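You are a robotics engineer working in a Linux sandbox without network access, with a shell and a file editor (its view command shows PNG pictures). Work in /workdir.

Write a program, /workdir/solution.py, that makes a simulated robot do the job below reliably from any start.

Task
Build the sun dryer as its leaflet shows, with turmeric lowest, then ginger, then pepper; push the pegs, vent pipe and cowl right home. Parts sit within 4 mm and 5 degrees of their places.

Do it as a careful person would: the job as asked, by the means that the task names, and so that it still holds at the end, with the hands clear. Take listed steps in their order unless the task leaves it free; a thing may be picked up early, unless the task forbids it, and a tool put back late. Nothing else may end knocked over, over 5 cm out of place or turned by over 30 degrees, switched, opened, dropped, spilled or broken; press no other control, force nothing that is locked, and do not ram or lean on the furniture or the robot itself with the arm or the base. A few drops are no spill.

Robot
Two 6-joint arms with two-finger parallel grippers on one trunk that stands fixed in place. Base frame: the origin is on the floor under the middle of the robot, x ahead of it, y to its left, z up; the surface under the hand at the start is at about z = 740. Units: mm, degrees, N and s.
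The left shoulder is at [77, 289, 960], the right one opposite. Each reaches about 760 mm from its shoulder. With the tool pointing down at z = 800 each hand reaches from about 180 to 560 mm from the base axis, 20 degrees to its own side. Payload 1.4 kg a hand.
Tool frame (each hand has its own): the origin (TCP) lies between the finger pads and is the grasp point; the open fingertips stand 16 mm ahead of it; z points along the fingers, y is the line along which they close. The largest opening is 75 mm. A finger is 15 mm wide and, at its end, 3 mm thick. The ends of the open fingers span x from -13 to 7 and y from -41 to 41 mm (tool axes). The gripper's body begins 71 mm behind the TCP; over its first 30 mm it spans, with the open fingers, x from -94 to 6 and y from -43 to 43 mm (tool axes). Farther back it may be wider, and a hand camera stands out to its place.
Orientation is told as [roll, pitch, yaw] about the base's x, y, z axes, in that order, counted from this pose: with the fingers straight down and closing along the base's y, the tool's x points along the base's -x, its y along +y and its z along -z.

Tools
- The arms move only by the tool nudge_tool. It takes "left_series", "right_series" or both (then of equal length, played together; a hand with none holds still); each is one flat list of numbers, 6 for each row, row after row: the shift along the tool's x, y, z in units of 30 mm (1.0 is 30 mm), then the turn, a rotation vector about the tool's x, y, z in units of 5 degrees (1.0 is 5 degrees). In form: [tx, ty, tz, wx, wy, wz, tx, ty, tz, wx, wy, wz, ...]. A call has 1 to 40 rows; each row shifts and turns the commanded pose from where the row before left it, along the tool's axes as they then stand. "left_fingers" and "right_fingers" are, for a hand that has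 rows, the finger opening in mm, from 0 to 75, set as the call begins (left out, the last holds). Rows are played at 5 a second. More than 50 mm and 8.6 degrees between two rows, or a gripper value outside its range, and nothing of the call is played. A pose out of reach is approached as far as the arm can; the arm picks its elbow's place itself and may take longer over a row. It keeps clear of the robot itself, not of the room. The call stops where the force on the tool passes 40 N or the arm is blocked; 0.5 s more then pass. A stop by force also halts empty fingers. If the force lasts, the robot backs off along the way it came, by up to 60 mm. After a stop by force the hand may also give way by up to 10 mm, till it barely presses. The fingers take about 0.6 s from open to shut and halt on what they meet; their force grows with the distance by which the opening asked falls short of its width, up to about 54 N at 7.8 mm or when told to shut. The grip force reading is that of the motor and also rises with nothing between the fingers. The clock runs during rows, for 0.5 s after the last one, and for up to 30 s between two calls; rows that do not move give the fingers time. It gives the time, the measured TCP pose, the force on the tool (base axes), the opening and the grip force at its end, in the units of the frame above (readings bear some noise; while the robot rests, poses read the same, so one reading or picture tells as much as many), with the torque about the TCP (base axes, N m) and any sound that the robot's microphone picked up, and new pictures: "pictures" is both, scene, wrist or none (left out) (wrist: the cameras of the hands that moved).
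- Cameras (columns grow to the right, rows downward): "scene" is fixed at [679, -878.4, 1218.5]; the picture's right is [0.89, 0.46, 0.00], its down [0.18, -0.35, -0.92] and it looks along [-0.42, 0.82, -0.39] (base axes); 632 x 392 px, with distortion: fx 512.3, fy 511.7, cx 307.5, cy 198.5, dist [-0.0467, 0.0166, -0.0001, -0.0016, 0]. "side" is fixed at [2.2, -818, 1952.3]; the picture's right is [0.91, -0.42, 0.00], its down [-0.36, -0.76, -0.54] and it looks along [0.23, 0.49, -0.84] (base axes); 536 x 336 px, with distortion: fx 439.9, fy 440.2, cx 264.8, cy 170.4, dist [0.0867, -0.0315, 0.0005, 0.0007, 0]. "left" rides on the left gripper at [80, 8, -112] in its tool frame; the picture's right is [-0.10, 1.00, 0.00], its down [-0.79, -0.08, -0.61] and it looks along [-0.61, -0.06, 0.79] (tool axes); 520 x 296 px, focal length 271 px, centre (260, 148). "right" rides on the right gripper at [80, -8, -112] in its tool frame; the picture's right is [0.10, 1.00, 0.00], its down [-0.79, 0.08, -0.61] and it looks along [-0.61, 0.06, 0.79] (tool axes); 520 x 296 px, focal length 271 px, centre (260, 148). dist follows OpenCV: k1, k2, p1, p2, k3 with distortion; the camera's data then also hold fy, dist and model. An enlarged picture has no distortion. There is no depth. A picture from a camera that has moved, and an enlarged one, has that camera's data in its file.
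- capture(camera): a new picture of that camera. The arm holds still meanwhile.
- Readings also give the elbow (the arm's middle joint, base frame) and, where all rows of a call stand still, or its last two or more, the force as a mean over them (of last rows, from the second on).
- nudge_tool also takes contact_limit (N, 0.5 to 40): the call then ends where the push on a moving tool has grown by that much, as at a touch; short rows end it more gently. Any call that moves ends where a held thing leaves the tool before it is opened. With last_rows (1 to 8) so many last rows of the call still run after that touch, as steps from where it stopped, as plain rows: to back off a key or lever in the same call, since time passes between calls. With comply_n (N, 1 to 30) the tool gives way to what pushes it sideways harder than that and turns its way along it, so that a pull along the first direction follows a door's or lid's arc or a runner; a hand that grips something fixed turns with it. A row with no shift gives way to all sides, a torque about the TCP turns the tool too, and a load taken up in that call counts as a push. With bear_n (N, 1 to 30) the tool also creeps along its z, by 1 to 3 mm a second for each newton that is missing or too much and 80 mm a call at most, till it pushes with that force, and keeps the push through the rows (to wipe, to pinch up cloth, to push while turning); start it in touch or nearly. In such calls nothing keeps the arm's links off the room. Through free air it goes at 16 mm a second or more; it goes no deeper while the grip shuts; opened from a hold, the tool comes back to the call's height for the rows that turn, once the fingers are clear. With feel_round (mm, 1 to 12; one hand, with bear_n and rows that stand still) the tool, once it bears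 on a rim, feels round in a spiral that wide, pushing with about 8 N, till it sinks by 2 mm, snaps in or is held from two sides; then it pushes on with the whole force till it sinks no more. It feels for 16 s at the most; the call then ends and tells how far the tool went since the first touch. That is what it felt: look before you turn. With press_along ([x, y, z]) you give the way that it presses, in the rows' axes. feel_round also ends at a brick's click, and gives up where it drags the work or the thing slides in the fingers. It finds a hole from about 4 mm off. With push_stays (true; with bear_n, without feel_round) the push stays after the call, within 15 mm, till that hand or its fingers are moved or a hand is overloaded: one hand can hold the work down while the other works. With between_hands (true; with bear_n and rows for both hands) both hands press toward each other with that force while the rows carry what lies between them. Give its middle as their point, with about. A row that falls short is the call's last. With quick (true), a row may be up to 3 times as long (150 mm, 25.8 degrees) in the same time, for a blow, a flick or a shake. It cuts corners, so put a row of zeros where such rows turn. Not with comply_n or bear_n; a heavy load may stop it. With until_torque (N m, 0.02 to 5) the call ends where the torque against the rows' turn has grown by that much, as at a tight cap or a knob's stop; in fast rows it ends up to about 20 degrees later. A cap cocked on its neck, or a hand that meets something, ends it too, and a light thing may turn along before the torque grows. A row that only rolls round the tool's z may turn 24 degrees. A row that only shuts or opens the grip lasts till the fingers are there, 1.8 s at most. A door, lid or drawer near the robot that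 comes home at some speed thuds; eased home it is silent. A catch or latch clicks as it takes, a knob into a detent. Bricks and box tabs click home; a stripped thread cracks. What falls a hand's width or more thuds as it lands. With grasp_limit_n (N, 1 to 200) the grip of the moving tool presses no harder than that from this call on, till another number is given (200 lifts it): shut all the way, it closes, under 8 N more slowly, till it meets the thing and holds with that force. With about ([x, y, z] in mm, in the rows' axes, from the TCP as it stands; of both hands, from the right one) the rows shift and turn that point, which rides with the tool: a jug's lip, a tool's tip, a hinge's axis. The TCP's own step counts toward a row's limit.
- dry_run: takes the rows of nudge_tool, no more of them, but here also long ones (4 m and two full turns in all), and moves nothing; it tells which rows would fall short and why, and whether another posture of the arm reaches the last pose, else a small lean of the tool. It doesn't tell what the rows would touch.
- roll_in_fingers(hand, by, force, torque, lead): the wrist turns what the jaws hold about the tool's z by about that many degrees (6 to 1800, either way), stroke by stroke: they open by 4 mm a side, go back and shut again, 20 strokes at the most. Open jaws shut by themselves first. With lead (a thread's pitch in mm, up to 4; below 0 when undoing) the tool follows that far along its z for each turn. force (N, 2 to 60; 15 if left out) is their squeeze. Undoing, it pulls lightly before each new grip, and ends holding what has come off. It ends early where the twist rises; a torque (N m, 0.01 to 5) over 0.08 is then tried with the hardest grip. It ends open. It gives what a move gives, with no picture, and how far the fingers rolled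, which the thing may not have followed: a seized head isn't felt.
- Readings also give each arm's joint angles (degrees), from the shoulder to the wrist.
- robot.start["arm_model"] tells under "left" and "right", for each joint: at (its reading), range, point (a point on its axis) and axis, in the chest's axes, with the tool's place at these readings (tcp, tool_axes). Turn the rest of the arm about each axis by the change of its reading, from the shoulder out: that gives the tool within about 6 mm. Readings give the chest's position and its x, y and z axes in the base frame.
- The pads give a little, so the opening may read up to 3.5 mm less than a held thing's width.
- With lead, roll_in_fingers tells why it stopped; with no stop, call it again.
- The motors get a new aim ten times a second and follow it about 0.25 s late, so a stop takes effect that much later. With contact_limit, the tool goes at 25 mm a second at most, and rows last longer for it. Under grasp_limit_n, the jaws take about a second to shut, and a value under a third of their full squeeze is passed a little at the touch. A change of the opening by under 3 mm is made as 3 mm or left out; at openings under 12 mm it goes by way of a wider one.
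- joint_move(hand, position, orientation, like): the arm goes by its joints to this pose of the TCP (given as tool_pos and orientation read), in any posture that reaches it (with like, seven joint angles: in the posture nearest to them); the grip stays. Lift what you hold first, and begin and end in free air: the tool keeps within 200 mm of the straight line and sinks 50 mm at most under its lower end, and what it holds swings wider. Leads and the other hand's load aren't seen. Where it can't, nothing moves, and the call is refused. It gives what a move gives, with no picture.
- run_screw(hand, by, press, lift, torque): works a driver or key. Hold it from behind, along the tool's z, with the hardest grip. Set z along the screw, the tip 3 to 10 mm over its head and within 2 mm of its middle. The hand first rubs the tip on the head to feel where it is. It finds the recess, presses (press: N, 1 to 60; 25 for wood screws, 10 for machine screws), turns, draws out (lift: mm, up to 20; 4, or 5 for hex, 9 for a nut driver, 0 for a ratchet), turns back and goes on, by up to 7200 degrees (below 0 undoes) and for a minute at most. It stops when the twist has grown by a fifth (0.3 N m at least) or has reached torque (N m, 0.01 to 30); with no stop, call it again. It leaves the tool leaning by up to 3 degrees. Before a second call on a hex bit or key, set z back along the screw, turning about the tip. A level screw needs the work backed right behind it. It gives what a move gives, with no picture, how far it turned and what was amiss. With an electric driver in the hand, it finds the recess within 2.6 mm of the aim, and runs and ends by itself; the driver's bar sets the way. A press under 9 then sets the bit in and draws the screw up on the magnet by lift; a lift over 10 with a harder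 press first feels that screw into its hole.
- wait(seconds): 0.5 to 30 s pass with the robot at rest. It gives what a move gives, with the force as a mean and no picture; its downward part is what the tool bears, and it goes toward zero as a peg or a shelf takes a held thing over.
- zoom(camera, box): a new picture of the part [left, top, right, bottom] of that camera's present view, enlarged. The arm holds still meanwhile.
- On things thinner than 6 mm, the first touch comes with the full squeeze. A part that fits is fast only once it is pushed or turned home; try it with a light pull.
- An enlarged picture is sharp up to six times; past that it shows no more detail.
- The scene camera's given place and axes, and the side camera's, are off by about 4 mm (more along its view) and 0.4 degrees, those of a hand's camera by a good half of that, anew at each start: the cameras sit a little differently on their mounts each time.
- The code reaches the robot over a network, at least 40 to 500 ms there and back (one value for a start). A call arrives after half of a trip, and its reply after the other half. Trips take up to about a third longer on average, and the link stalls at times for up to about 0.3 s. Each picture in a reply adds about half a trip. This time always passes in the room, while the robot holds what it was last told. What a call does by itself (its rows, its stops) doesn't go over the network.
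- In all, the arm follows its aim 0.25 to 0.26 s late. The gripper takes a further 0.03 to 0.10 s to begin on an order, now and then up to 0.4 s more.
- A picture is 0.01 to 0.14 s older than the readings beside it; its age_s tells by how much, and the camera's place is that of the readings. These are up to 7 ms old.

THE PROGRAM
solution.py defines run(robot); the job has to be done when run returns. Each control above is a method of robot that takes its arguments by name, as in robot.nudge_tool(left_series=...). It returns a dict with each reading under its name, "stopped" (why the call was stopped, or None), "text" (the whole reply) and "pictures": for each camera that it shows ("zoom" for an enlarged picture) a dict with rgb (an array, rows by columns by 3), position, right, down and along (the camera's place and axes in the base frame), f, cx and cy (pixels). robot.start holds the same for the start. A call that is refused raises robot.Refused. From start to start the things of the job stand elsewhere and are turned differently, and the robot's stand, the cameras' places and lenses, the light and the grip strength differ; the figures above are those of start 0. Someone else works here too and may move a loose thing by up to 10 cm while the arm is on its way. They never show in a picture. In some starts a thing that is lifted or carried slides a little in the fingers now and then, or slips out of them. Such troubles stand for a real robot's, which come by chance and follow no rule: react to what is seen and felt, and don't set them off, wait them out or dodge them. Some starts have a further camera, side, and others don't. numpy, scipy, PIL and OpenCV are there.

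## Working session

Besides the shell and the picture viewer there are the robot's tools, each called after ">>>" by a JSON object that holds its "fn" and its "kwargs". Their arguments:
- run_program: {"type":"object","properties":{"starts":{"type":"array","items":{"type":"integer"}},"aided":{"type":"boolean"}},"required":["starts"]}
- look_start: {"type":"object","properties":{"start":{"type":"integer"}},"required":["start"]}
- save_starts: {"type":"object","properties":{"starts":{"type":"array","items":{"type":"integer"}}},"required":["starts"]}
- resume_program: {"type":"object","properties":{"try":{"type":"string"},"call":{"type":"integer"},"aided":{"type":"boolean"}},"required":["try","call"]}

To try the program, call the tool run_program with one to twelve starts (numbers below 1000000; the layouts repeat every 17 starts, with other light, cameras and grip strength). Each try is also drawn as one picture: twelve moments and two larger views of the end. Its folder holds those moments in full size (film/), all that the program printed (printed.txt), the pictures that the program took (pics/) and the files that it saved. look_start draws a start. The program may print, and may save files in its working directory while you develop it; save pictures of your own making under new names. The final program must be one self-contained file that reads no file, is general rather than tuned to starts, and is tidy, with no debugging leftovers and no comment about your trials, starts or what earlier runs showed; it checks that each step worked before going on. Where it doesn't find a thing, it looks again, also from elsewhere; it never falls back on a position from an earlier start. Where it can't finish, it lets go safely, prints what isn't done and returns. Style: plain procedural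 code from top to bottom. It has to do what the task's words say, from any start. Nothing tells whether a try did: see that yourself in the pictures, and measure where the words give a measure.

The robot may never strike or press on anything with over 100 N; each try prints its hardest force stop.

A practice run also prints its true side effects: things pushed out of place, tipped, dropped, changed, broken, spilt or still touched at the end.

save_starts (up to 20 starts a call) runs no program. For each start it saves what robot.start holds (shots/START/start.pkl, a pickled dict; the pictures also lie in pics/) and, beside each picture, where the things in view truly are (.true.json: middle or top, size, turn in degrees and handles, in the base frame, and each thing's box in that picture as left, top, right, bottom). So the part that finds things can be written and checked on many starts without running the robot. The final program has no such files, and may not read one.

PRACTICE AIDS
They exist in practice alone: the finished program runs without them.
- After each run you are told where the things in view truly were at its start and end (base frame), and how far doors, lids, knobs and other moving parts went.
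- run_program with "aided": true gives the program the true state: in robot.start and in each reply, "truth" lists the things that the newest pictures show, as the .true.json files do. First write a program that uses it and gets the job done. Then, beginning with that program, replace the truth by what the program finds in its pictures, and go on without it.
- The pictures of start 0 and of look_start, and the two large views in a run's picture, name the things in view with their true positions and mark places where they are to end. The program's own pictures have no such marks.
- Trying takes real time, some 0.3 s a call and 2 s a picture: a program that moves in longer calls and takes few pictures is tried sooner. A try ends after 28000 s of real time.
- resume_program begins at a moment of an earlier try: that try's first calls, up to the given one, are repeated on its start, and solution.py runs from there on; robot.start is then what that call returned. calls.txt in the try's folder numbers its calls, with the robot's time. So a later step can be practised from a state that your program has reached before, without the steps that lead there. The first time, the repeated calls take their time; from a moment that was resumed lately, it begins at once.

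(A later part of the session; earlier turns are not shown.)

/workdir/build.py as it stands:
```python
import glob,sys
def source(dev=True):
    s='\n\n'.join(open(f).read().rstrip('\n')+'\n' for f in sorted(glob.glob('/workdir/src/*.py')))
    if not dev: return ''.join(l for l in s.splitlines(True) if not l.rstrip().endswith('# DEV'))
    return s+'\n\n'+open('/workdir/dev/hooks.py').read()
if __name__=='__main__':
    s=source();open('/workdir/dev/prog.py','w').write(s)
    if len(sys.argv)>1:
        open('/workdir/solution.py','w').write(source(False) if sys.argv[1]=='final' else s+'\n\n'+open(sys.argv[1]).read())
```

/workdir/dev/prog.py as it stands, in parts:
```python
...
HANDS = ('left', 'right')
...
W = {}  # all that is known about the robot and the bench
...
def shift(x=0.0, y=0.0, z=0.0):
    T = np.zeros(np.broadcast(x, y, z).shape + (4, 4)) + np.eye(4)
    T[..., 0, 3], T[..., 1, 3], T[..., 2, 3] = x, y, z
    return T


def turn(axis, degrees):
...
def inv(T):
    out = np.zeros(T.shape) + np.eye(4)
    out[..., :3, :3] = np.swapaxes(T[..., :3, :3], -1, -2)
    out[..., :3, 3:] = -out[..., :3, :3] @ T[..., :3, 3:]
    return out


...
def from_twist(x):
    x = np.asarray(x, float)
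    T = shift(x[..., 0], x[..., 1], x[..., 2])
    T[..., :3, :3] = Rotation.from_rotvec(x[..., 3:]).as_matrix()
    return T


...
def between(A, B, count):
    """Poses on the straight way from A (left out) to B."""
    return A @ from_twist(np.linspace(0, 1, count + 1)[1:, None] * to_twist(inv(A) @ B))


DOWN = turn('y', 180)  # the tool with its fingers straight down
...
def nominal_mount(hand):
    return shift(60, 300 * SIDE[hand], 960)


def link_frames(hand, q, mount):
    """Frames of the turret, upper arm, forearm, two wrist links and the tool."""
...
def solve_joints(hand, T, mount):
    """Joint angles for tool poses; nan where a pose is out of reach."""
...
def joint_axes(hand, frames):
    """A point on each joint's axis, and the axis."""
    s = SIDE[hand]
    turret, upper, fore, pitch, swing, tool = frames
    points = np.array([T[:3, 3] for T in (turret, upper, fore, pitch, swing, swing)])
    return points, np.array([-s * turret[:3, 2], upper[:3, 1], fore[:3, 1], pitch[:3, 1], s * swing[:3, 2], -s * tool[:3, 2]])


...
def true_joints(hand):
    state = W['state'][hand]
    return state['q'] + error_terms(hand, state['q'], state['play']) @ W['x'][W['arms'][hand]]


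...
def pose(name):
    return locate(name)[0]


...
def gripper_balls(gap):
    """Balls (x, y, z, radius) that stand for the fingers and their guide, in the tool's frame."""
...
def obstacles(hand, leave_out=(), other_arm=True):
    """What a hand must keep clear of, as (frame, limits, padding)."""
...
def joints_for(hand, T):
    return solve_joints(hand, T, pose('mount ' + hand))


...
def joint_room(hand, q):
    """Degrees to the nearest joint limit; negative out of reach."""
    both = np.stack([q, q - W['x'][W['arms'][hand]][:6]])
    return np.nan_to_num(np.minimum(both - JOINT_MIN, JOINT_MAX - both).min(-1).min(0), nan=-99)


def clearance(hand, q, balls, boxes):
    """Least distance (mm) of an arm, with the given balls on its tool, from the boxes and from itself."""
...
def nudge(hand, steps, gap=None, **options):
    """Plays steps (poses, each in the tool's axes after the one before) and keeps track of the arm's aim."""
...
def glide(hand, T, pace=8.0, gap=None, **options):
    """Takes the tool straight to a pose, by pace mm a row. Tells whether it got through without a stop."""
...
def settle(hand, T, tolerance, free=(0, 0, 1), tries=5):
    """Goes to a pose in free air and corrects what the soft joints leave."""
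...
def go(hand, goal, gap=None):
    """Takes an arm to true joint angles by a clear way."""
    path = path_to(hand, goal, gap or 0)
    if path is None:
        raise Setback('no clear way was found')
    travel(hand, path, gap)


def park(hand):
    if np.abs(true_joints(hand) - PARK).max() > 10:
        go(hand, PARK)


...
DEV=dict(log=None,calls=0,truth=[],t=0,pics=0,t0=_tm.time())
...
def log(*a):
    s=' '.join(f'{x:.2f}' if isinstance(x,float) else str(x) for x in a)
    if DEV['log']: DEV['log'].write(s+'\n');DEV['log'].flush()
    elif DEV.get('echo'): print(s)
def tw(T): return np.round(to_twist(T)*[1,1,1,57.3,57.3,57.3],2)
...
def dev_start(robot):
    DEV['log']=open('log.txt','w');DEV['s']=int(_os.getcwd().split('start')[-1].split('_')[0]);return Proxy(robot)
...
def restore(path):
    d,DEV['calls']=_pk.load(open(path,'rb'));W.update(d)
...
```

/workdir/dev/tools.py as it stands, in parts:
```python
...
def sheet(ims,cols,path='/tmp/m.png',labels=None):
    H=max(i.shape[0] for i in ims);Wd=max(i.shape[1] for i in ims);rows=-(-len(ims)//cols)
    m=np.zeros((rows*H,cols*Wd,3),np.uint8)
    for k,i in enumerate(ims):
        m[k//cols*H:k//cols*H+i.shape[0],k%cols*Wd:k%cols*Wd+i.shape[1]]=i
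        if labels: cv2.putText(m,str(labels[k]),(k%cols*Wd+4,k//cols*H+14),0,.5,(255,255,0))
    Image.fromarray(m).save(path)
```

```bash
cd /workdir && cat runs/017_start5/log.txt | cut -c1-320 | grep -v capture
```

```text
left [448.58 -72.98 974.75] [ 447.14  -70.86 1011.51   53.54  123.15  -22.82]
   TRUTH (' pipe', [448.0, -73.0, 927.0], [900.0, 954.0], 0) (' cowl', [448.0, -73.0, 960.0], [946.0, 975.0], 0)
tilt 20.00 14
  [262] 358s nudge_tool left n4 27.4mm pos[450.2, -69.5, 1039.4] F[-3.5, 1.8, -2.0] gap0.0 g41.6 left_fingers=0.0
  [263] 364s nudge_tool left n25 41.3mm pos[447.8, -62.8, 1008.0] F[3.8, -3.5, 2.1] gap0.0 g41.5 left_fingers=0.0
  miss 3.59
  [264] 365s nudge_tool left n2 8.9mm pos[448.0, -65.0, 1000.0] F[3.7, -3.9, 1.3] gap0.0 g41.9 
  miss 1.61
  [265] 366s nudge_tool left n1 3.8mm pos[448.3, -62.4, 996.7] F[1.3, -1.8, 0.4] gap0.0 g41.7 
  miss 0.46
  [266] 366s zoom camera=scene box=[223, 88, 328, 153]
  [267] 369s nudge_tool left n15 0.0mm pos[454.5, -66.7, 987.3] F[2.43, -2.86, 7.17] gap0.0 g41.2 bear_n=8 press_along=[-0.0, -0.344, 0.939]
at [ 2.84  5.49  3.51 -2.79  1.13  0.34]
   TRUTH (' pipe', [451.0, -74.0, 927.0], [899.0, 956.0], 5) (' cowl', [453.0, -77.0, 960.0], [942.0, 978.0], 6)
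  [269] 373s nudge_tool left n15 0.0mm pos[466.9, -83.5, 968.0] F[1.32, -2.16, 10.07] gap0.0 g41.3 bear_n=15 press_along=[-0.02, -0.387, 0.922]
at [ 6.22 17.66 28.04 -8.33  2.01  2.11]
   TRUTH (' pipe', [446.0, -71.0, 927.0], [900.0, 954.0], 0) (' cowl', [451.0, -80.0, 962.0], [931.0, 994.0], 39)
  [271] 377s nudge_tool left n15 0.0mm pos[475.6, -95.8, 950.6] F[2.11, -4.54, 16.25] gap0.0 g41.6 bear_n=22 press_along=[-0.047, -0.474, 0.879] || heard: snap
at [  9.1   24.9   48.66 -14.67   3.76   3.88]
   TRUTH (' pipe', [448.0, -71.0, 926.0], [899.0, 953.0], 0) (' cowl', [458.0, -88.0, 953.0], [918.0, 987.0], 62)
  [273] 380s nudge_tool left n15 0.0mm pos[486.3, -111.1, 932.9] F[3.16, -6.04, 22.89] gap0.0 g40.9 bear_n=30 press_along=[-0.089, -0.566, 0.82]
at [ 10.75  35.63  70.86 -22.71   5.94   6.27]
   TRUTH (' pipe', [445.0, -71.0, 926.0], [899.0, 953.0], 0) (' cowl', [461.0, -94.0, 939.0], [906.0, 972.0], 86)
  [275] 380s zoom camera=scene box=[223, 88, 328, 153]
  lead [ -1.34  -2.38 -88.76  22.92  -5.18  -6.08]
```

```bash
cd /workdir && grep -h "heard" runs/01[1-7]*/log.txt | cut -c1-250; sed -n '/checkpoint hover peg 1/,/checkpoint peg 2/p' runs/014_start5/log.txt | grep -v "snap \|fit " | cut -c1-200; sed -n '/checkpoint hover cowl/,$p' runs/014_start5/log.txt | grep -v "snap \|fit " | cut -c1-200
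```

```text
  [271] 377s nudge_tool left n15 0.0mm pos[475.6, -95.8, 950.6] F[2.11, -4.54, 16.25] gap0.0 g41.6 bear_n=22 press_along=[-0.047, -0.474, 0.879] || heard: snap
== checkpoint hover peg 1 call 184 cpu 11 wall 360
  [185] 263s nudge_tool right n4 15.6mm pos[302.8, -56.1, 920.8] F[0.0, 0.7, 0.4] gap12.9 g53.8 contact_limit=25
  at (-36, 0, 1) [-36.24  -0.64   1.96   0.21  -0.04   0.01]
  [186] 264s nudge_tool right n2 6.8mm pos[309.8, -56.1, 919.8] F[-1.4, -2.0, -0.3] gap12.9 g54.3 contact_limit=25
  at (-30, 0, 0.7) [-29.82  -0.04   0.78  -0.09   0.19   0.27]
  [187] 265s nudge_tool right n2 6.0mm pos[315.2, -54.9, 919.4] F[-3.4, -1.6, 1.0] gap12.9 g54.1 contact_limit=25
  at (-24, 0, 0.5) [-24.61   1.41   0.4   -0.19  -0.07   0.11]
  [188] 266s nudge_tool right n3 9.2mm pos[324.8, -57.3, 920.1] F[-1.1, -0.4, -1.9] gap12.9 g53.8 contact_limit=25
  at (-16, 0, 0.5) [-15.34  -0.43   0.85  -0.05  -0.15  -0.1 ]
  [189] 267s nudge_tool right n2 7.7mm pos[332.2, -56.9, 919.6] F[-3.2, -3.3, 0.7] gap12.9 g53.8 contact_limit=25
  at (-8, 0, 0.5) [-8.27  0.37  0.22 -0.2  -0.06 -0.15]
  [190] 268s nudge_tool right n2 5.6mm pos[337.4, -58.5, 920.8] F[-2.6, -1.3, -0.3] gap12.9 g54.2 contact_limit=25
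  at (-3, 0, 0.5) [-3.38 -0.75  1.02  0.2   0.34  0.13]
  [191] 269s nudge_tool right n1 4.4mm pos[340.5, -58.1, 920.1] F[0.2, 0.6, -0.6] gap12.9 g54.2 contact_limit=25
  at (0, 0, 0.5) [-0.32 -0.2   0.37  0.03  0.07  0.11]
  [192] 270s nudge_tool right n1 3.0mm pos[343.4, -58.5, 919.8] F[-5.6, -2.7, 2.5] gap12.9 g54.3 contact_limit=25
  at (3, 0, 0.5) [ 2.5  -0.43  0.05 -0.12  0.01  0.17]
  [193] 271s nudge_tool right n1 1.8mm pos[343.0, -58.0, 919.8] F[-2.9, -3.6, 3.2] gap12.9 g54.6 contact_limit=25
  at (2, 0, 0.5) [ 2.97 -1.    0.16 -0.28 -0.1  -0.14]
  lead [ 0.56  2.39  0.62 -0.17 -0.12  0.51]
  [194] 272s nudge_tool right n2 2.5mm pos[342.7, -58.7, 920.6] F[-3.3, -1.8, -1.3] gap12.9 g54.2 
  [195] 273s nudge_tool right n3 0.0mm pos[342.4, -59.8, 920.1] F[0.04, 1.53, 0.15] gap25.7 g0.0 right_fingers=26.0
  [196] 274s nudge_tool right n3 19.2mm pos[343.5, -58.2, 938.7] F[0.7, -0.4, -2.7] gap25.7 g0.1 
  [197] 275s nudge_tool right n3 23.5mm pos[343.0, -58.7, 962.0] F[0.5, 0.7, -1.3] gap25.7 g0.0 
  [198] 275s zoom camera=right box=[202, 17, 334, 92]
  [199] 275s zoom camera=scene box=[257, 115, 363, 181]
  result peg 1 [-0.12  0.76  0.29 -0.03 -0.22  0.18]
    truth peg 1 in base [ 82.38  -0.46 163.94] est [ 82.62  -0.78 164.31] yaw -3.00 est -2.00 tilt 0 [897.0, 911.0] [47.0, 14.0, 14.0]
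== checkpoint peg 2 call 199 cpu 11 wall 386
== checkpoint hover cowl call 246 cpu 14 wall 500
  [247] 345s nudge_tool left n3 9.0mm pos[446.3, -68.3, 977.8] F[2.3, -1.8, 1.1] gap46.5 g53.8 contact_limit=25
  at (0, 0, 16) [ 0.25  0.86 15.59 -0.16 -0.02  0.16]
  [248] 346s nudge_tool left n1 4.5mm pos[447.9, -66.6, 973.1] F[1.6, -2.5, 0.7] gap46.5 g54.3 contact_limit=25
  at (0, 0, 12) [ 0.2   0.84 10.93 -0.03  0.13  0.01]
  [249] 347s nudge_tool left n1 3.1mm pos[447.7, -65.8, 969.6] F[2.7, -2.8, 0.3] gap46.5 g53.6 contact_limit=25
  at (0, 0, 8) [ 0.42  0.    7.44 -0.03  0.14  0.01]
  [250] 348s nudge_tool left n1 4.9mm pos[449.5, -65.2, 967.3] F[-3.6, 3.2, -1.0] gap46.5 g54.1 contact_limit=25
  at (0, 0, 4) [-1.35 -0.65  5.17  0.19  0.07  0.01]
  [251] 349s nudge_tool left n2 6.1mm pos[449.0, -68.4, 966.6] F[1.5, -0.5, 5.6] gap46.5 g53.9 contact_limit=25
  at (0, 0, 0) [-2.7   0.89  4.54  0.44  0.65  0.06]
  [252] 350s nudge_tool left n2 7.9mm pos[448.4, -68.9, 965.3] F[0.5, 0.6, 9.0] gap46.5 g53.9 contact_limit=25
  at (0, 0, -3) [-2.24  1.5   3.32  0.72  1.07  0.02]
  [253] 351s nudge_tool left n2 7.0mm pos[448.3, -68.9, 964.3] F[-4.9, 5.8, 9.0] gap46.5 g53.4 contact_limit=25
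  at (0, 0, -3) [-1.71  1.63  2.2   0.41  0.41  0.08]
  [254] 352s nudge_tool left n2 6.3mm pos[449.3, -70.5, 962.7] F[-1.3, 3.3, 12.5] gap46.5 g53.9 contact_limit=25
  at (0, 0, -2) [-3.19  3.05  0.69  0.77  1.02  0.05]
  lead [23.96 -1.68  3.44  1.09  4.8   0.03]
  [255] 352s nudge_tool left n2 24.3mm pos[450.5, -70.6, 966.5] F[1.4, 0.0, 5.1] gap46.5 g54.2 
  [256] 354s nudge_tool left n3 0.0mm pos[450.5, -70.0, 966.9] F[-0.52, 0.53, 0.1] gap62.4 g0.0 left_fingers=62.0
  [257] 355s nudge_tool left n3 22.1mm pos[451.5, -72.5, 984.1] F[1.9, -1.8, -0.9] gap62.4 g0.0 
  [258] 357s nudge_tool left n4 25.3mm pos[450.0, -68.6, 1009.9] F[-0.1, -0.6, -1.1] gap62.4 g0.1 
  [259] 357s zoom camera=left box=[168, 0, 341, 99]
  [260] 357s zoom camera=scene box=[223, 88, 328, 153]
  result cowl [-0.19  0.73  6.3  -0.    0.03  0.26]
    truth cowl in base [  0.4    0.74 219.95] est [ -0.19   0.73 220.2 ] yaw 178.00 est 178.10 tilt 0 [946.0, 975.0] [48.0, 48.0, 29.0]
== checkpoint end call 260 cpu 15 wall 526
```

```bash
cd /workdir && cat > dev/run3.py <<'E'
def run(robot):
    W['robot']=robot=dev_start(robot);restore('/workdir/runs/014_start5/ck_0020_side1.pkl');out=[];rng=np.random.default_rng(1)
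    for h,T in (('left',shift(400,60,756)@turn('z',-30)@DOWN),('left',shift(420,60,754)@turn('z',-30)@turn('y',-35)@turn('x',20)@turn('z',40)@DOWN),('right',shift(340,-480,754)@turn('x',-25)@turn('y',-20)@DOWN)):
        go(h,joints_for(h,shift(z=60)@T),0);glide(h,shift(z=5)@T);settle(h,shift(z=5)@T,1);A=W['aim'][h]
        def to(T,n=3):
            P=np.concatenate([W['aim'][h][None],between(W['aim'][h],T,n)]+[T[None]]*3);nudge(h,inv(P[:-1])@P[1:]);r=DEV['reply']
            out.append((h,solve_joints(h,W['aim'][h],nominal_mount(h)),W['state'][h]['q'],r[h+'_mean force'] if h+'_mean force' in r else r[h+'_ft_force'],r[h+'_ft_torque'],r['stopped']))
        for z in (8,14,20,26): to(shift(z=-z)@A)
        for k in range(9): to(shift(*rng.uniform(-5,5,2),-rng.uniform(14,28))@A@from_twist(np.r_[0,0,0,rng.uniform(-1,1,3)*np.radians([2,2,4])]))
        to(A);log(DEV['reply']['text']);glide(h,shift(z=60)@T)
    _pk.dump(out,open('stiff.pkl','wb'))
E
python3 build.py dev/run3.py
```

```text
(no output)
```

>>> {"fn": "resume_program", "kwargs": {"try": "014_start5", "call": 20, "aided": true}}

```text
start 5: the program crashed; ended at 138 s after 41 calls; force stops 6, the hardest at 46 N; side effects: sd pane is still touched; picture: runs/018_start5/film.png
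truly, at the start (base frame, mm): slate dryer base middle [448.0, -73.0, 760.0], turned 178.0 degrees; dryer side middle [448.0, -252.0, 832.0], turned -88.0 degrees; dryer side middle [449.0, -302.0, 832.0], turned 92.0 degrees; black back panel middle [452.0, -367.0, 814.0], turned 2.0 degrees; turmeric tray middle [239.0, 173.0, 749.0], turned 54.0 degrees; ginger tray middle [409.0, 202.0, 749.0], turned -90.0 degrees; pepper tray middle [289.0, 365.0, 749.0], turned 175.0 degrees; framed front pane middle [453.0, -417.0, 814.0], turned 2.0 degrees; glazed dryer roof middle [273.0, -296.0, 754.0], turned -89.0 degrees; roof peg middle [257.0, 4.0, 747.0], turned 84.0 degrees; roof peg middle [274.0, -94.0, 747.0], turned -90.0 degrees; black vent pipe middle [539.0, 102.0, 754.0], turned -69.0 degrees; vent cowl middle [524.0, 238.0, 754.0], turned -167.0 degrees; panel holder middle [450.0, -332.0, 756.0], turned -88.0 degrees; sun dryer leaflet middle [705.0, 95.0, 873.0], turned -94.0 degrees
truly, at the end (base frame, mm): slate dryer base middle [448.0, -73.0, 760.0], turned 178.0 degrees; dryer side middle [448.0, -253.0, 832.0], turned -87.0 degrees; dryer side middle [451.0, -303.0, 832.0], turned 93.0 degrees; black back panel middle [454.0, -368.0, 814.0], turned 3.0 degrees; turmeric tray middle [239.0, 173.0, 749.0], turned 54.0 degrees; ginger tray middle [409.0, 202.0, 749.0], turned -90.0 degrees; pepper tray middle [289.0, 365.0, 749.0], turned 175.0 degrees; framed front pane middle [501.0, -415.0, 814.0], turned 3.0 degrees; glazed dryer roof middle [273.0, -296.0, 754.0], turned -89.0 degrees; roof peg middle [257.0, 4.0, 747.0], turned 84.0 degrees; roof peg middle [274.0, -94.0, 747.0], turned -90.0 degrees; black vent pipe middle [539.0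, 102.0, 754.0], turned -69.0 degrees; vent cowl middle [524.0, 238.0, 754.0], turned -167.0 degrees; panel holder middle [453.0, -333.0, 756.0], turned -87.0 degrees; sun dryer leaflet middle [705.0, 95.0, 873.0], turned -94.0 degrees
Traceback (most recent call last):
  File "solution.py", line 1376, in run
    go(h,joints_for(h,shift(z=60)@T),0);glide(h,shift(z=5)@T);settle(h,shift(z=5)@T,1);A=W['aim'][h]
                                                              ~~~~~~^^^^^^^^^^^^^^^^^^
  File "solution.py", line 1144, in settle
    raise Setback('the arm was stopped on its way')
<run_path>.Setback: the arm was stopped on its way
```

```bash
cd /workdir && tail -22 runs/018_start5/log.txt | cut -c1-200; cd dev; cat > t_stiff.py <<'E'
from tools import *
out=pickle.load(open('/workdir/runs/018_start5/stiff.pkl','rb'));D=[];Tq=[]
for h,qa,q,F,M,st in out:
    fr=link_frames(h,q,nominal_mount(h));p,a=joint_axes(h,fr);tcp=fr[5][:3,3]
    tau=(a*(np.cross((tcp-p)/1000,F)+M)).sum(1);D.append(q-qa);Tq.append(tau)
D,Tq=np.array(D),np.array(Tq)
for j in range(6):
    k,b=np.polyfit(D[:,j],Tq[:,j],1);print(j+1,'Nm/deg',round(k,3),'Nm/rad',round(k*57.3,1),'off',round(b,2),'res',(Tq[:,j]-k*D[:,j]-b).std().round(3),'range',Tq[:,j].min().round(2),Tq[:,j].max().round(2))
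E
python3 t_stiff.py
```

```text
left_finger_force: 0.0
left_joint angles: [40.8, 34.5, 0.0, 120.5, -8.5, 120.5, 45.1]
left_elbow: [188.0, 188.9, 1178.2]
right_tool_pos: [311.7, -473.5, 1127.4]
right_orientation: [2.6, -38.3, -35.7]
right_ft_force: [-0.2, 0.9, -0.7]
right_mean force: [0.19, 0.32, -0.09]
right_ft_torque: [-0.02, -0.03, -0.01]
right_finger_gap: 74.9
right_finger_force: 0.1
right_joint angles: [-36.1, -10.6, 0.0, 85.0, 67.3, 87.2, -0.3]
right_elbow: [37.1, -283.1, 1219.0]
left joints allow a turn about the tool's z of: [170.0, -70.0]
chest position: [0.2, 0.1, 960.0]
chest axes: [[1.0, 0.0, 0.0], [0.0, 1.0, 0.0], [0.0, 0.0, 1.0]]
stops so far: 4, the hardest at 44 N
  [57] 126s nudge_tool left n6 45.9mm pos[423.0, 61.3, 814.8] F[0.3, -0.2, -0.7] gap0.0 g0.1  || stops so far: 4, the hardest at 44 N
  [58] 130s nudge_tool right n14 249.0mm pos[335.4, -447.0, 889.3] F[-2.5, 0.9, 0.7] gap0.0 g41.4 right_fingers=0.0 || stops so far: 4, the hardest at 44 N
  [59] 132s nudge_tool right n7 82.3mm pos[344.6, -481.7, 817.0] F[-1.1, 0.2, 1.2] gap0.0 g40.9 right_fingers=0.0 || stops so far: 4, the hardest at 44 N
  [60] 134s nudge_tool right n8 56.5mm pos[404.6, -509.4, 813.7] F[-4.8, 0.8, 12.4] gap0.0 g0.0  STOPPED stopped in row 8 (right hand): the force on the tool passed its limit at 46 N (the readings are
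  miss 72.24
  [61] 138s nudge_tool right n14 88.0mm pos[412.5, -498.7, 810.4] F[-3.6, 0.3, 7.5] gap0.0 g0.1  STOPPED stopped in row 14 (right hand): the force on the tool passed its limit at 45 N (the readings arTraceback (most recent call last):
  File "/workdir/dev/t_stiff.py", line 2, in <module>
    out=pickle.load(open('/workdir/runs/018_start5/stiff.pkl','rb'));D=[];Tq=[]
                    ~~~~^^^^^^^^^^^^^^^^^^^^^^^^^^^^^^^^^^^^^^^^^^^
FileNotFoundError: [Errno 2] No such file or directory: '/workdir/runs/018_start5/stiff.pkl'
```

```bash
cd /workdir && grep "^  \[" runs/018_start5/log.txt | cut -c1-330 | sed 's/|| stops so far.*//' | sed 's/nudge_tool//' | awk '{print substr($0,1,300)}' | sed -n '3,45p' | cut -c1-135; grep "\[60\]" runs/018_start5/log.txt; cd dev; python3 -c "
from tools import *
for z in (60,30,5): print(solve_joints('right',shift(340,-480,754+z)@turn('x',-25)@turn('y',-20)@DOWN,nominal_mount('right')))"
```

```text
  [23] 68s  left n1 4.9mm pos[403.0, 59.7, 763.2] F[1.4, -1.7, -1.3] gap0.0 g36.6 
  [24] 69s  left n1 3.0mm pos[401.2, 58.8, 762.9] F[1.9, -0.3, -0.4] gap0.0 g36.4 
  [25] 70s  left n6 8.0mm pos[400.4, 60.3, 757.3] F[1.99, -1.48, 5.47] gap0.0 g36.0 
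  [26] 72s  left n6 6.0mm pos[400.6, 60.8, 756.1] F[-2.74, 1.88, 11.98] gap0.0 g35.7 
  [27] 74s  left n6 6.0mm pos[399.6, 60.4, 755.1] F[-1.05, 1.02, 20.19] gap0.0 g36.1 
  [28] 76s  left n6 6.0mm pos[398.0, 61.7, 753.3] F[-0.1, 0.36, 28.19] gap0.0 g36.4 
  [29] 78s  left n6 11.0mm pos[400.8, 62.8, 755.4] F[3.1, -2.7, 16.12] gap0.0 g36.4 
  [30] 79s  left n6 8.5mm pos[400.2, 60.4, 755.2] F[-0.09, -0.34, 21.24] gap0.0 g36.6 
  [31] 81s  left n6 7.1mm pos[400.3, 62.2, 755.5] F[2.89, -2.5, 18.04] gap0.0 g37.2 
  [32] 83s  left n6 8.3mm pos[398.3, 59.6, 754.5] F[0.89, 0.43, 25.17] gap0.0 g36.2 
  [33] 84s  left n6 9.4mm pos[400.8, 62.5, 754.8] F[-1.21, -0.98, 22.31] gap0.0 g36.6 
  [34] 86s  left n6 7.6mm pos[399.9, 60.3, 755.0] F[-0.27, 0.57, 23.21] gap0.0 g36.8 
  [35] 88s  left n6 6.7mm pos[398.4, 60.1, 755.0] F[3.46, -1.81, 20.6] gap0.0 g36.4 
  [36] 90s  left n6 8.1mm pos[399.7, 61.8, 753.9] F[-0.39, 0.07, 26.59] gap0.0 g36.1 
  [37] 92s  left n6 7.5mm pos[398.0, 63.4, 753.7] F[1.9, -1.75, 24.34] gap0.0 g36.4 
  [38] 93s  left n6 24.0mm pos[398.9, 61.0, 762.6] F[-1.62, 0.86, -0.34] gap0.0 g35.5 
  [39] 95s  left n7 57.2mm pos[401.3, 60.7, 818.5] F[0.8, 0.5, -0.9] gap0.0 g36.2 
  [40] 99s  left n17 40.4mm pos[424.0, 60.1, 812.1] F[0.6, -0.3, 0.1] gap0.0 g36.2 left_fingers=0.0
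  [41] 101s  left n7 56.6mm pos[423.2, 57.8, 759.9] F[-0.9, 0.1, 2.9] gap0.0 g36.8 
  [42] 102s  left n1 2.8mm pos[423.3, 59.3, 755.6] F[-1.9, 1.2, 2.2] gap0.0 g36.3 
  [43] 104s  left n6 8.0mm pos[423.8, 60.7, 753.0] F[-12.66, 4.63, 22.85] gap0.0 g36.7 
  [44] 106s  left n6 6.0mm pos[422.6, 61.5, 749.2] F[-18.43, 5.14, 32.32] gap0.0 g36.7 
  [45] 106s  left n6 6.0mm pos[424.4, 58.5, 753.9] F[-7.1, 2.1, 15.3] gap0.0 g0.1  STOPPED stopped in row 2 (left hand): the force on t
  [46] 108s  left n6 12.0mm pos[424.3, 58.1, 753.8] F[-19.95, 3.69, 35.56] gap0.0 g0.2  STOPPED stopped in row 5 (left hand): the force
  [47] 109s  left n6 13.1mm pos[424.4, 58.2, 753.7] F[-19.78, 3.69, 35.03] gap0.0 g0.5  STOPPED stopped in row 5 (left hand): the force
  [48] 111s  left n6 10.5mm pos[422.9, 58.4, 749.5] F[-17.88, 4.45, 31.4] gap0.3 g1.9  
  [49] 112s  left n6 6.7mm pos[423.5, 58.2, 753.3] F[-9.5, 2.3, 16.1] gap0.0 g0.7  STOPPED stopped in row 4 (left hand): the force on t
  [50] 114s  left n6 7.5mm pos[424.4, 58.0, 753.2] F[-14.21, 1.91, 19.78] gap0.0 g0.8  
  [51] 116s  left n6 4.8mm pos[424.9, 59.4, 753.5] F[-10.17, -2.77, 16.12] gap0.0 g0.1  
  [52] 118s  left n6 8.5mm pos[424.3, 58.4, 752.6] F[-18.02, 2.59, 26.18] gap0.3 g1.7  
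  [53] 119s  left n6 6.3mm pos[424.3, 57.6, 754.3] F[-5.41, -1.56, 10.06] gap0.0 g0.0  
  [54] 121s  left n6 7.4mm pos[423.7, 58.7, 754.6] F[0.92, -3.46, 0.46] gap0.0 g0.1  
  [55] 123s  left n6 9.7mm pos[424.7, 59.8, 752.4] F[-19.84, 3.07, 28.2] gap0.3 g0.8  
  [56] 125s  left n6 25.6mm pos[423.4, 62.1, 769.6] F[1.9, -1.75, -1.84] gap0.0 g0.0  
  [57] 126s  left n6 45.9mm pos[423.0, 61.3, 814.8] F[0.3, -0.2, -0.7] gap0.0 g0.1  
  [58] 130s  right n14 249.0mm pos[335.4, -447.0, 889.3] F[-2.5, 0.9, 0.7] gap0.0 g41.4 right_fingers=0.0 
  [59] 132s  right n7 82.3mm pos[344.6, -481.7, 817.0] F[-1.1, 0.2, 1.2] gap0.0 g40.9 right_fingers=0.0 
  [60] 134s  right n8 56.5mm pos[404.6, -509.4, 813.7] F[-4.8, 0.8, 12.4] gap0.0 g0.0  STOPPED stopped in row 8 (right hand): the force
  [61] 138s  right n14 88.0mm pos[412.5, -498.7, 810.4] F[-3.6, 0.3, 7.5] gap0.0 g0.1  STOPPED stopped in row 14 (right hand): the forc
  [60] 134s nudge_tool right n8 56.5mm pos[404.6, -509.4, 813.7] F[-4.8, 0.8, 12.4] gap0.0 g0.0  STOPPED stopped in row 8 (right hand): the force on the tool passed its limit at 46 N (the readings are from after the stop); the commanded pose is now the measured one || stops so far: 5, the hardest at 46 N stopped in row 8 (right hand): the force on the tool passed its limit at 46 N (the readings are from after the stop); the commanded pose is now the measured one
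[-22.14  12.47 138.     0.82 103.83 -30.17]
[-22.14  18.64 139.87  -7.22 103.83 -30.17]
[-22.14  24.37 140.72 -13.8  103.83 -30.17]
```

```bash
cd /workdir && ls runs/018_start5/film; cd dev; python3 -c "
from tools import *
fs=sorted(glob.glob('/workdir/runs/018_start5/film/*'))[-4:]
sheet([np.array(Image.open(f).convert('RGB')) for f in fs],2,labels=[f.split('/')[-1] for f in fs])"
```

```text
00_0s.png
01_16s.png
02_33s.png
03_41s.png
04_58s.png
05_70s.png
06_81s.png
07_92s.png
08_106s.png
09_112s.png
10_126s.png
11_138s.png
```

View /tmp/m.png

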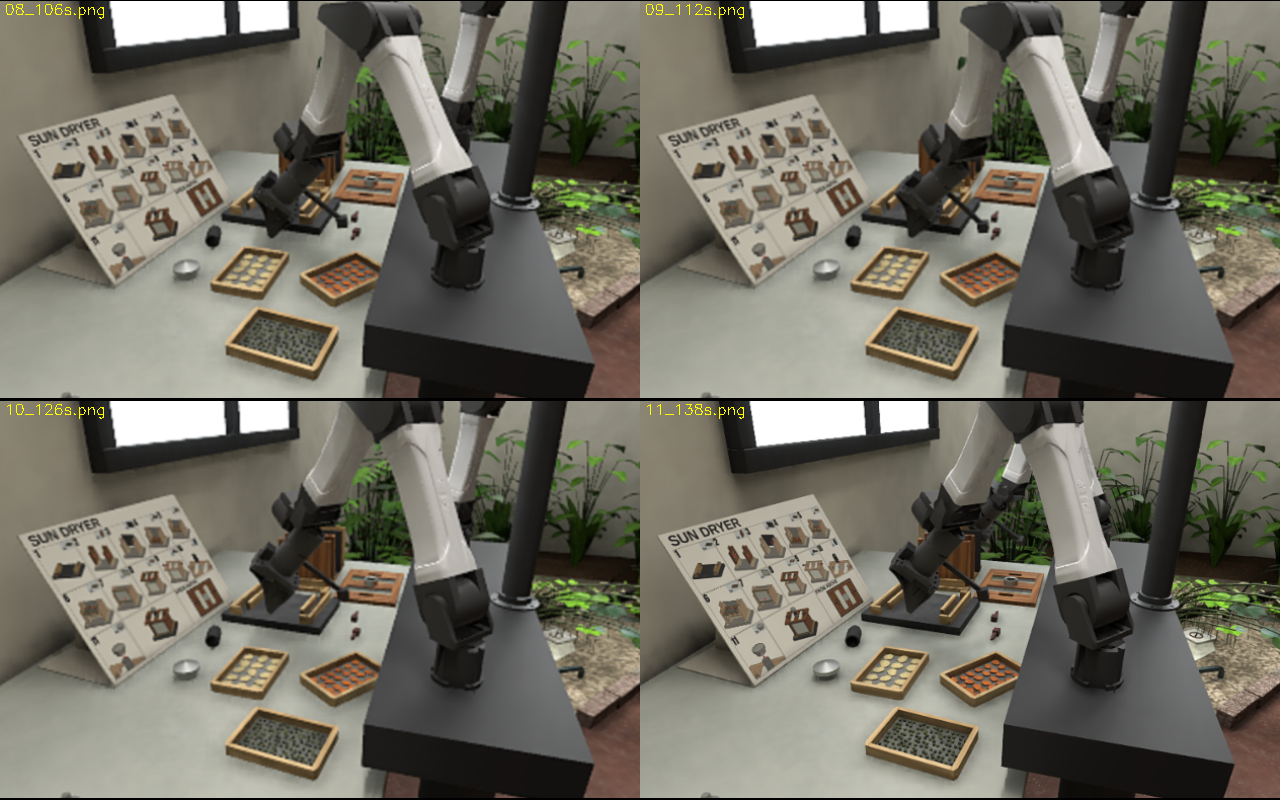

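```bash
cd /workdir && cat > dev/run3.py <<'E'
def run(robot):
    W['robot']=robot=dev_start(robot);restore('/workdir/runs/014_start5/ck_0020_side1.pkl');out=[];rng=np.random.default_rng(1)
    for h in HANDS:
      for tilt in (8,35):
        C=np.array([shift(448,-73,760)@turn('z',a)@turn('y',tilt)@turn('z',r)@DOWN@shift(z=-16) for a in range(0,360,15) for r in range(0,360,30)])
        q=joints_for(h,C);c=np.minimum(clearance(h,joints_for(h,shift(z=12)@C),gripper_balls(0)[np.abs(gripper_balls(0)[:,2])>15],obstacles(h)),joint_room(h,q))
        T=C[c.argmax()];log(h,tilt,c.max())
        if c.max()<8: continue
        go(h,joints_for(h,shift(z=40)@T),0);glide(h,shift(z=4)@T);settle(h,shift(z=4)@T,1);A=W['aim'][h]
        def to(T,n=3):
            P=np.concatenate([W['aim'][h][None],between(W['aim'][h],T,n)]+[T[None]]*3);nudge(h,inv(P[:-1])@P[1:]);r=DEV['reply']
            if not r['stopped']: out.append((h,solve_joints(h,W['aim'][h],nominal_mount(h)),W['state'][h]['q'],r[h+'_mean force'],r[h+'_ft_torque'],r['stopped']))
            _pk.dump(out,open('stiff.pkl','wb'))
        for z in (8,12,16): to(shift(z=-z)@A)
        for k in range(6): to(shift(*rng.uniform(-4,4,2),-rng.uniform(10,18))@A@from_twist(np.r_[0,0,0,rng.uniform(-1,1,3)*np.radians([1.5,1.5,5])]))
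        to(A);glide(h,shift(z=40)@T)
      park(h)
E
python3 build.py dev/run3.py
```

```text
(no output)
```

>>> {"fn": "resume_program", "kwargs": {"try": "014_start5", "call": 20, "aided": true}}

```text
start 5: the program ran to its end; ended at 191 s after 67 calls; force stops 0; side effects: none; picture: runs/019_start5/film.png
truly, at the start (base frame, mm): slate dryer base middle [448.0, -73.0, 760.0], turned 178.0 degrees; dryer side middle [448.0, -252.0, 832.0], turned -88.0 degrees; dryer side middle [449.0, -302.0, 832.0], turned 92.0 degrees; black back panel middle [452.0, -367.0, 814.0], turned 2.0 degrees; turmeric tray middle [239.0, 173.0, 749.0], turned 54.0 degrees; ginger tray middle [409.0, 202.0, 749.0], turned -90.0 degrees; pepper tray middle [289.0, 365.0, 749.0], turned 175.0 degrees; framed front pane middle [453.0, -417.0, 814.0], turned 2.0 degrees; glazed dryer roof middle [273.0, -296.0, 754.0], turned -89.0 degrees; roof peg middle [257.0, 4.0, 747.0], turned 84.0 degrees; roof peg middle [274.0, -94.0, 747.0], turned -90.0 degrees; black vent pipe middle [539.0, 102.0, 754.0], turned -69.0 degrees; vent cowl middle [524.0, 238.0, 754.0], turned -167.0 degrees; panel holder middle [450.0, -332.0, 756.0], turned -88.0 degrees; sun dryer leaflet middle [705.0, 95.0, 873.0], turned -94.0 degrees
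truly, at the end (base frame, mm): slate dryer base middle [449.0, -73.0, 760.0], turned 178.0 degrees; dryer side middle [448.0, -252.0, 832.0], turned -88.0 degrees; dryer side middle [449.0, -302.0, 832.0], turned 92.0 degrees; black back panel middle [452.0, -367.0, 814.0], turned 2.0 degrees; turmeric tray middle [239.0, 173.0, 749.0], turned 54.0 degrees; ginger tray middle [409.0, 202.0, 749.0], turned -90.0 degrees; pepper tray middle [289.0, 365.0, 749.0], turned 175.0 degrees; framed front pane middle [453.0, -417.0, 814.0], turned 2.0 degrees; glazed dryer roof middle [273.0, -296.0, 754.0], turned -89.0 degrees; roof peg middle [257.0, 4.0, 747.0], turned 84.0 degrees; roof peg middle [274.0, -94.0, 747.0], turned -90.0 degrees; black vent pipe middle [539.0, 102.0, 754.0], turned -69.0 degrees; vent cowl middle [524.0, 238.0, 754.0], turned -167.0 degrees; press spindle middle [445.0, 595.0, 785.0], turned -90.0 degrees; red handwheel middle [260.0, 575.0, 748.0], turned -90.0 degrees; brass column middle [445.0, 655.0, 792.0], turned -90.0 degrees
```

```bash
cd /workdir/dev && grep -v "^  " ../runs/019_start5/log.txt; sed -i 's/018_/019_/' t_stiff.py; python3 t_stiff.py
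```

```text
left 8 25.24
left 35 34.35
right 8 40.00
right 35 34.35
1 Nm/deg 5.396 Nm/rad 309.2 off -0.08 res 0.553 range -1.34 3.37
2 Nm/deg 5.304 Nm/rad 303.9 off -0.74 res 1.881 range -9.57 0.35
3 Nm/deg 1.06 Nm/rad 60.7 off -2.16 res 1.269 range -4.74 1.28
4 Nm/deg 0.142 Nm/rad 8.2 off -0.12 res 0.585 range -1.23 1.34
5 Nm/deg 0.16 Nm/rad 9.2 off 0.01 res 0.12 range -0.32 0.45
6 Nm/deg 0.066 Nm/rad 3.8 off -0.04 res 0.108 range -0.28 0.28
```

```bash
cd /workdir/dev && cat >> t_stiff.py <<'E'
for k in range(0,len(D)):
    if k<20: print(out[k][0][0],D[k],Tq[k],np.array(out[k][3]),np.array(out[k][4]))
E
python3 t_stiff.py | tail -20
```

```text
l [-0.02 -0.15 -0.64  0.59  0.01 -0.02] [-0.02 -0.41 -0.12  0.11  0.05  0.07] [-0.42  0.29  1.  ] [0.02 0.   0.06]
l [ 0.03 -0.46 -0.5   0.87  0.11  0.02] [-0.04 -1.69 -0.22  0.7   0.12  0.12] [-2.56  2.62  4.49] [-0.09  0.02 -0.03]
l [ 0.08 -1.04 -0.13  1.    0.42  0.03] [ 0.5  -4.63 -2.94 -0.78  0.17 -0.18] [ 1.24 -2.41  8.21] [-0.02  0.11 -0.03]
l [ 0.1  -0.44 -0.42  0.34  0.18 -0.11] [0.1  0.35 1.28 1.34 0.01 0.28] [-4.55  3.97  1.31] [-0.02 -0.08  0.03]
l [ 0.1  -0.16 -1.77  2.89  0.38  0.46] [ 0.65 -4.49 -2.88 -0.78  0.14 -0.17] [ 1.07 -2.63  7.93] [-0.01  0.11 -0.02]
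l [ 0.22 -0.67 -0.06  0.17  1.06 -0.14] [ 0.33 -2.48 -2.04 -0.96  0.07 -0.19] [ 2.18 -2.88  3.54] [-0.02  0.01 -0.02]
l [ 0.03 -0.89 -0.36  0.96  0.79  0.29] [ 0.17 -4.67 -3.05 -0.9   0.25 -0.12] [ 1.63 -2.08  8.13] [-0.09  0.08  0.03]
l [ 0.18 -1.15  0.41  0.59  0.18  0.45] [ 1.33 -4.04 -2.83 -0.97 -0.09 -0.16] [ 0.52 -3.96  6.75] [0.02 0.02 0.02]
l [ 0.08 -1.59  1.14  0.36  0.46 -0.36] [ 0.03 -2.88 -1.17  0.3   0.22  0.05] [-1.28  1.16  6.3 ] [-0.01  0.08  0.  ]
l [ 0.15 -0.43  0.45 -0.1   0.26 -0.39] [ 0.28 -0.45 -1.25 -1.23 -0.05 -0.24] [ 3.43 -3.99 -0.92] [ 0.02 -0.02 -0.01]
l [ 0.07 -0.81  0.07  0.53 -0.02 -0.15] [ 0.07 -5.52 -2.37 -0.23  0.14 -0.04] [-2.91  2.62 12.35] [0.05 0.08 0.  ]
l [-0.03 -1.05 -0.15  0.9   0.05 -0.24] [ 0.3  -6.74 -1.51  0.77  0.17 -0.11] [-7.96  6.91 17.09] [ 0.04  0.07 -0.01]
l [-0.08 -1.43 -0.13  0.94  0.04 -0.42] [ 0.53 -9.57 -3.52  0.    0.16 -0.05] [-7.38  5.68 22.18] [0.06 0.11 0.01]
l [ 0.01 -1.16  0.18 -0.59  0.47 -0.17] [ 0.06 -6.24 -2.11  0.13  0.27 -0.04] [-5.03  4.64 14.69] [-0.02  0.09  0.03]
l [ 0.23 -1.49 -0.15  1.08  1.1  -0.57] [ 0.98 -8.42 -2.65  0.37  0.15 -0.08] [-8.52  5.64 20.13] [0.09 0.05 0.01]
l [ 0.11 -0.98 -0.47 -0.17  0.63 -0.31] [ 0.68 -7.9  -3.47 -0.57  0.12  0.01] [-4.94  2.86 17.44] [0.06 0.03 0.05]
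l [-0.03 -1.23 -0.56  0.82  1.15 -1.2 ] [ 0.07 -8.32 -2.17  0.69  0.33 -0.13] [-8.67  8.14 20.36] [ 0.01 -0.02  0.01]
l [-0.03 -1.19 -0.33  0.54  1.09 -1.13] [ 0.33 -8.02 -3.03 -0.03  0.19 -0.13] [-5.74  4.8  18.33] [ 0.08  0.03 -0.05]
l [ 0.06 -1.28  0.23 -1.01  0.75 -0.13] [ 0.45 -8.47 -3.51 -0.52  0.13  0.01] [-5.57  4.1  18.98] [0.04 0.05 0.04]
l [ 0.02 -0.36  0.74 -0.84 -0.19 -0.23] [-0.08  0.19  1.1   0.78  0.05 -0.05] [-2.81  2.96  1.01] [-0.03 -0.02 -0.01]
```

```bash
cd /workdir && cat > dev/run3.py <<'E'
def tr(*names):
    r=W['robot'].capture(camera='scene')
    log('   TRUTH',*[(t['name'][-5:],t['centre'],t['foot_top_z'],t['tilt']) for t in r['truth'] if any(n in t['name'] for n in names)])
GIVE=np.degrees(1/np.array([310,350,300,12,12,12.]))
def ramp(hand,name,point,d,forces,*names):
    q0=W['state'][hand]['q'];T0=pose(name);p,a=joint_axes(hand,link_frames(hand,true_joints(hand),pose('mount '+hand)))
    tq=(a*np.cross((point-p)/1000,d)).sum(1);last=0;log('tq',tq*1.0,'q0',q0);out=[]
    for f in forces:
        n=2+int(abs(f-last)/4)
        P=link_frames(hand,q0+np.r_[np.linspace(last,f,n+1),f,f][:,None]*tq*GIVE,nominal_mount(hand))[5];last=f
        ok=nudge(hand,inv(P[:-1])@P[1:]);r=DEV['reply']
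        log('f',f,'dq',W['state'][hand]['q']-q0,'lead',f*tq*GIVE,'moved',tw(shift(*-point)@pose(name)@inv(T0)@shift(*point)),[k for k in r if not k.startswith(('left','right'))] if 'heard' in r['text'] else '');tr(*names)
        if not ok: break
def run(robot):
    W['robot']=robot=dev_start(robot)
    t=robot.start['time_s'];name='peg 1' if t<280 else 'pipe' if t<330 else 'cowl'
    restore(_gl.glob(f"/workdir/runs/014_start5/ck_*hover{name.replace(' ','')}.pkl")[0])
    hand=[h for h in HANDS if W['held'][h]][0];T=pose(hand)
    if name=='pipe':
        glide(hand,shift(z=-14)@T,4);glide(hand,shift(z=-25)@T,4);tr(name)
        ramp(hand,name,pose(name)[:3,3],np.array([0,0,-1.]),[3,6,9,12,15,18,21,24,27,15,0],'pipe','roof','base')
E
python3 build.py dev/run3.py
```

```text
(no output)
```

>>> {"fn": "resume_program", "kwargs": {"try": "014_start5", "call": 216, "aided": true}}

```text
start 5: the program ran to its end; ended at 327 s after 25 calls; force stops 0; side effects: sd flue is still touched; picture: runs/020_start5/film.png
truly, at the start (base frame, mm): slate dryer base middle [448.0, -73.0, 760.0], turned 178.0 degrees; dryer side middle [448.0, -252.0, 832.0], turned -88.0 degrees; dryer side middle [449.0, -302.0, 832.0], turned 92.0 degrees; black back panel middle [452.0, -367.0, 814.0], turned 2.0 degrees; turmeric tray middle [239.0, 173.0, 749.0], turned 54.0 degrees; ginger tray middle [409.0, 202.0, 749.0], turned -90.0 degrees; pepper tray middle [289.0, 365.0, 749.0], turned 175.0 degrees; framed front pane middle [453.0, -417.0, 814.0], turned 2.0 degrees; glazed dryer roof middle [273.0, -296.0, 754.0], turned -89.0 degrees; roof peg middle [257.0, 4.0, 747.0], turned 84.0 degrees; roof peg middle [274.0, -94.0, 747.0], turned -90.0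 degrees; black vent pipe middle [539.0, 102.0, 754.0], turned -69.0 degrees; vent cowl middle [524.0, 238.0, 754.0], turned -167.0 degrees; panel holder middle [450.0, -332.0, 756.0], turned -88.0 degrees; sun dryer leaflet middle [705.0, 95.0, 873.0], turned -94.0 degrees
truly, at the end (base frame, mm): slate dryer base middle [448.0, -73.0, 760.0], turned 178.0 degrees; dryer side middle [374.0, -69.0, 840.0], turned -2.0 degrees; dryer side middle [523.0, -75.0, 840.0], turned 178.0 degrees; black back panel middle [447.0, -130.0, 822.0], turned -2.0 degrees; turmeric tray middle [239.0, 173.0, 749.0], turned 54.0 degrees; ginger tray middle [409.0, 202.0, 749.0], turned -90.0 degrees; pepper tray middle [289.0, 365.0, 749.0], turned 175.0 degrees; framed front pane middle [451.0, -14.0, 822.0], turned -2.0 degrees; glazed dryer roof middle [449.0, -72.0, 899.0], turned -2.0 degrees; roof peg middle [365.0, -69.0, 904.0], turned -3.0 degrees; roof peg middle [274.0, -94.0, 747.0], turned -90.0 degrees; black vent pipe middle [449.0, -72.0, 926.0], turned 75.0 degrees; vent cowl middle [524.0, 238.0, 754.0], turned -167.0 degrees; sun dryer leaflet middle [705.0, 95.0, 873.0], turned -94.0 degrees; panel holder middle [450.0, -332.0, 756.0], turned -88.0 degrees
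```

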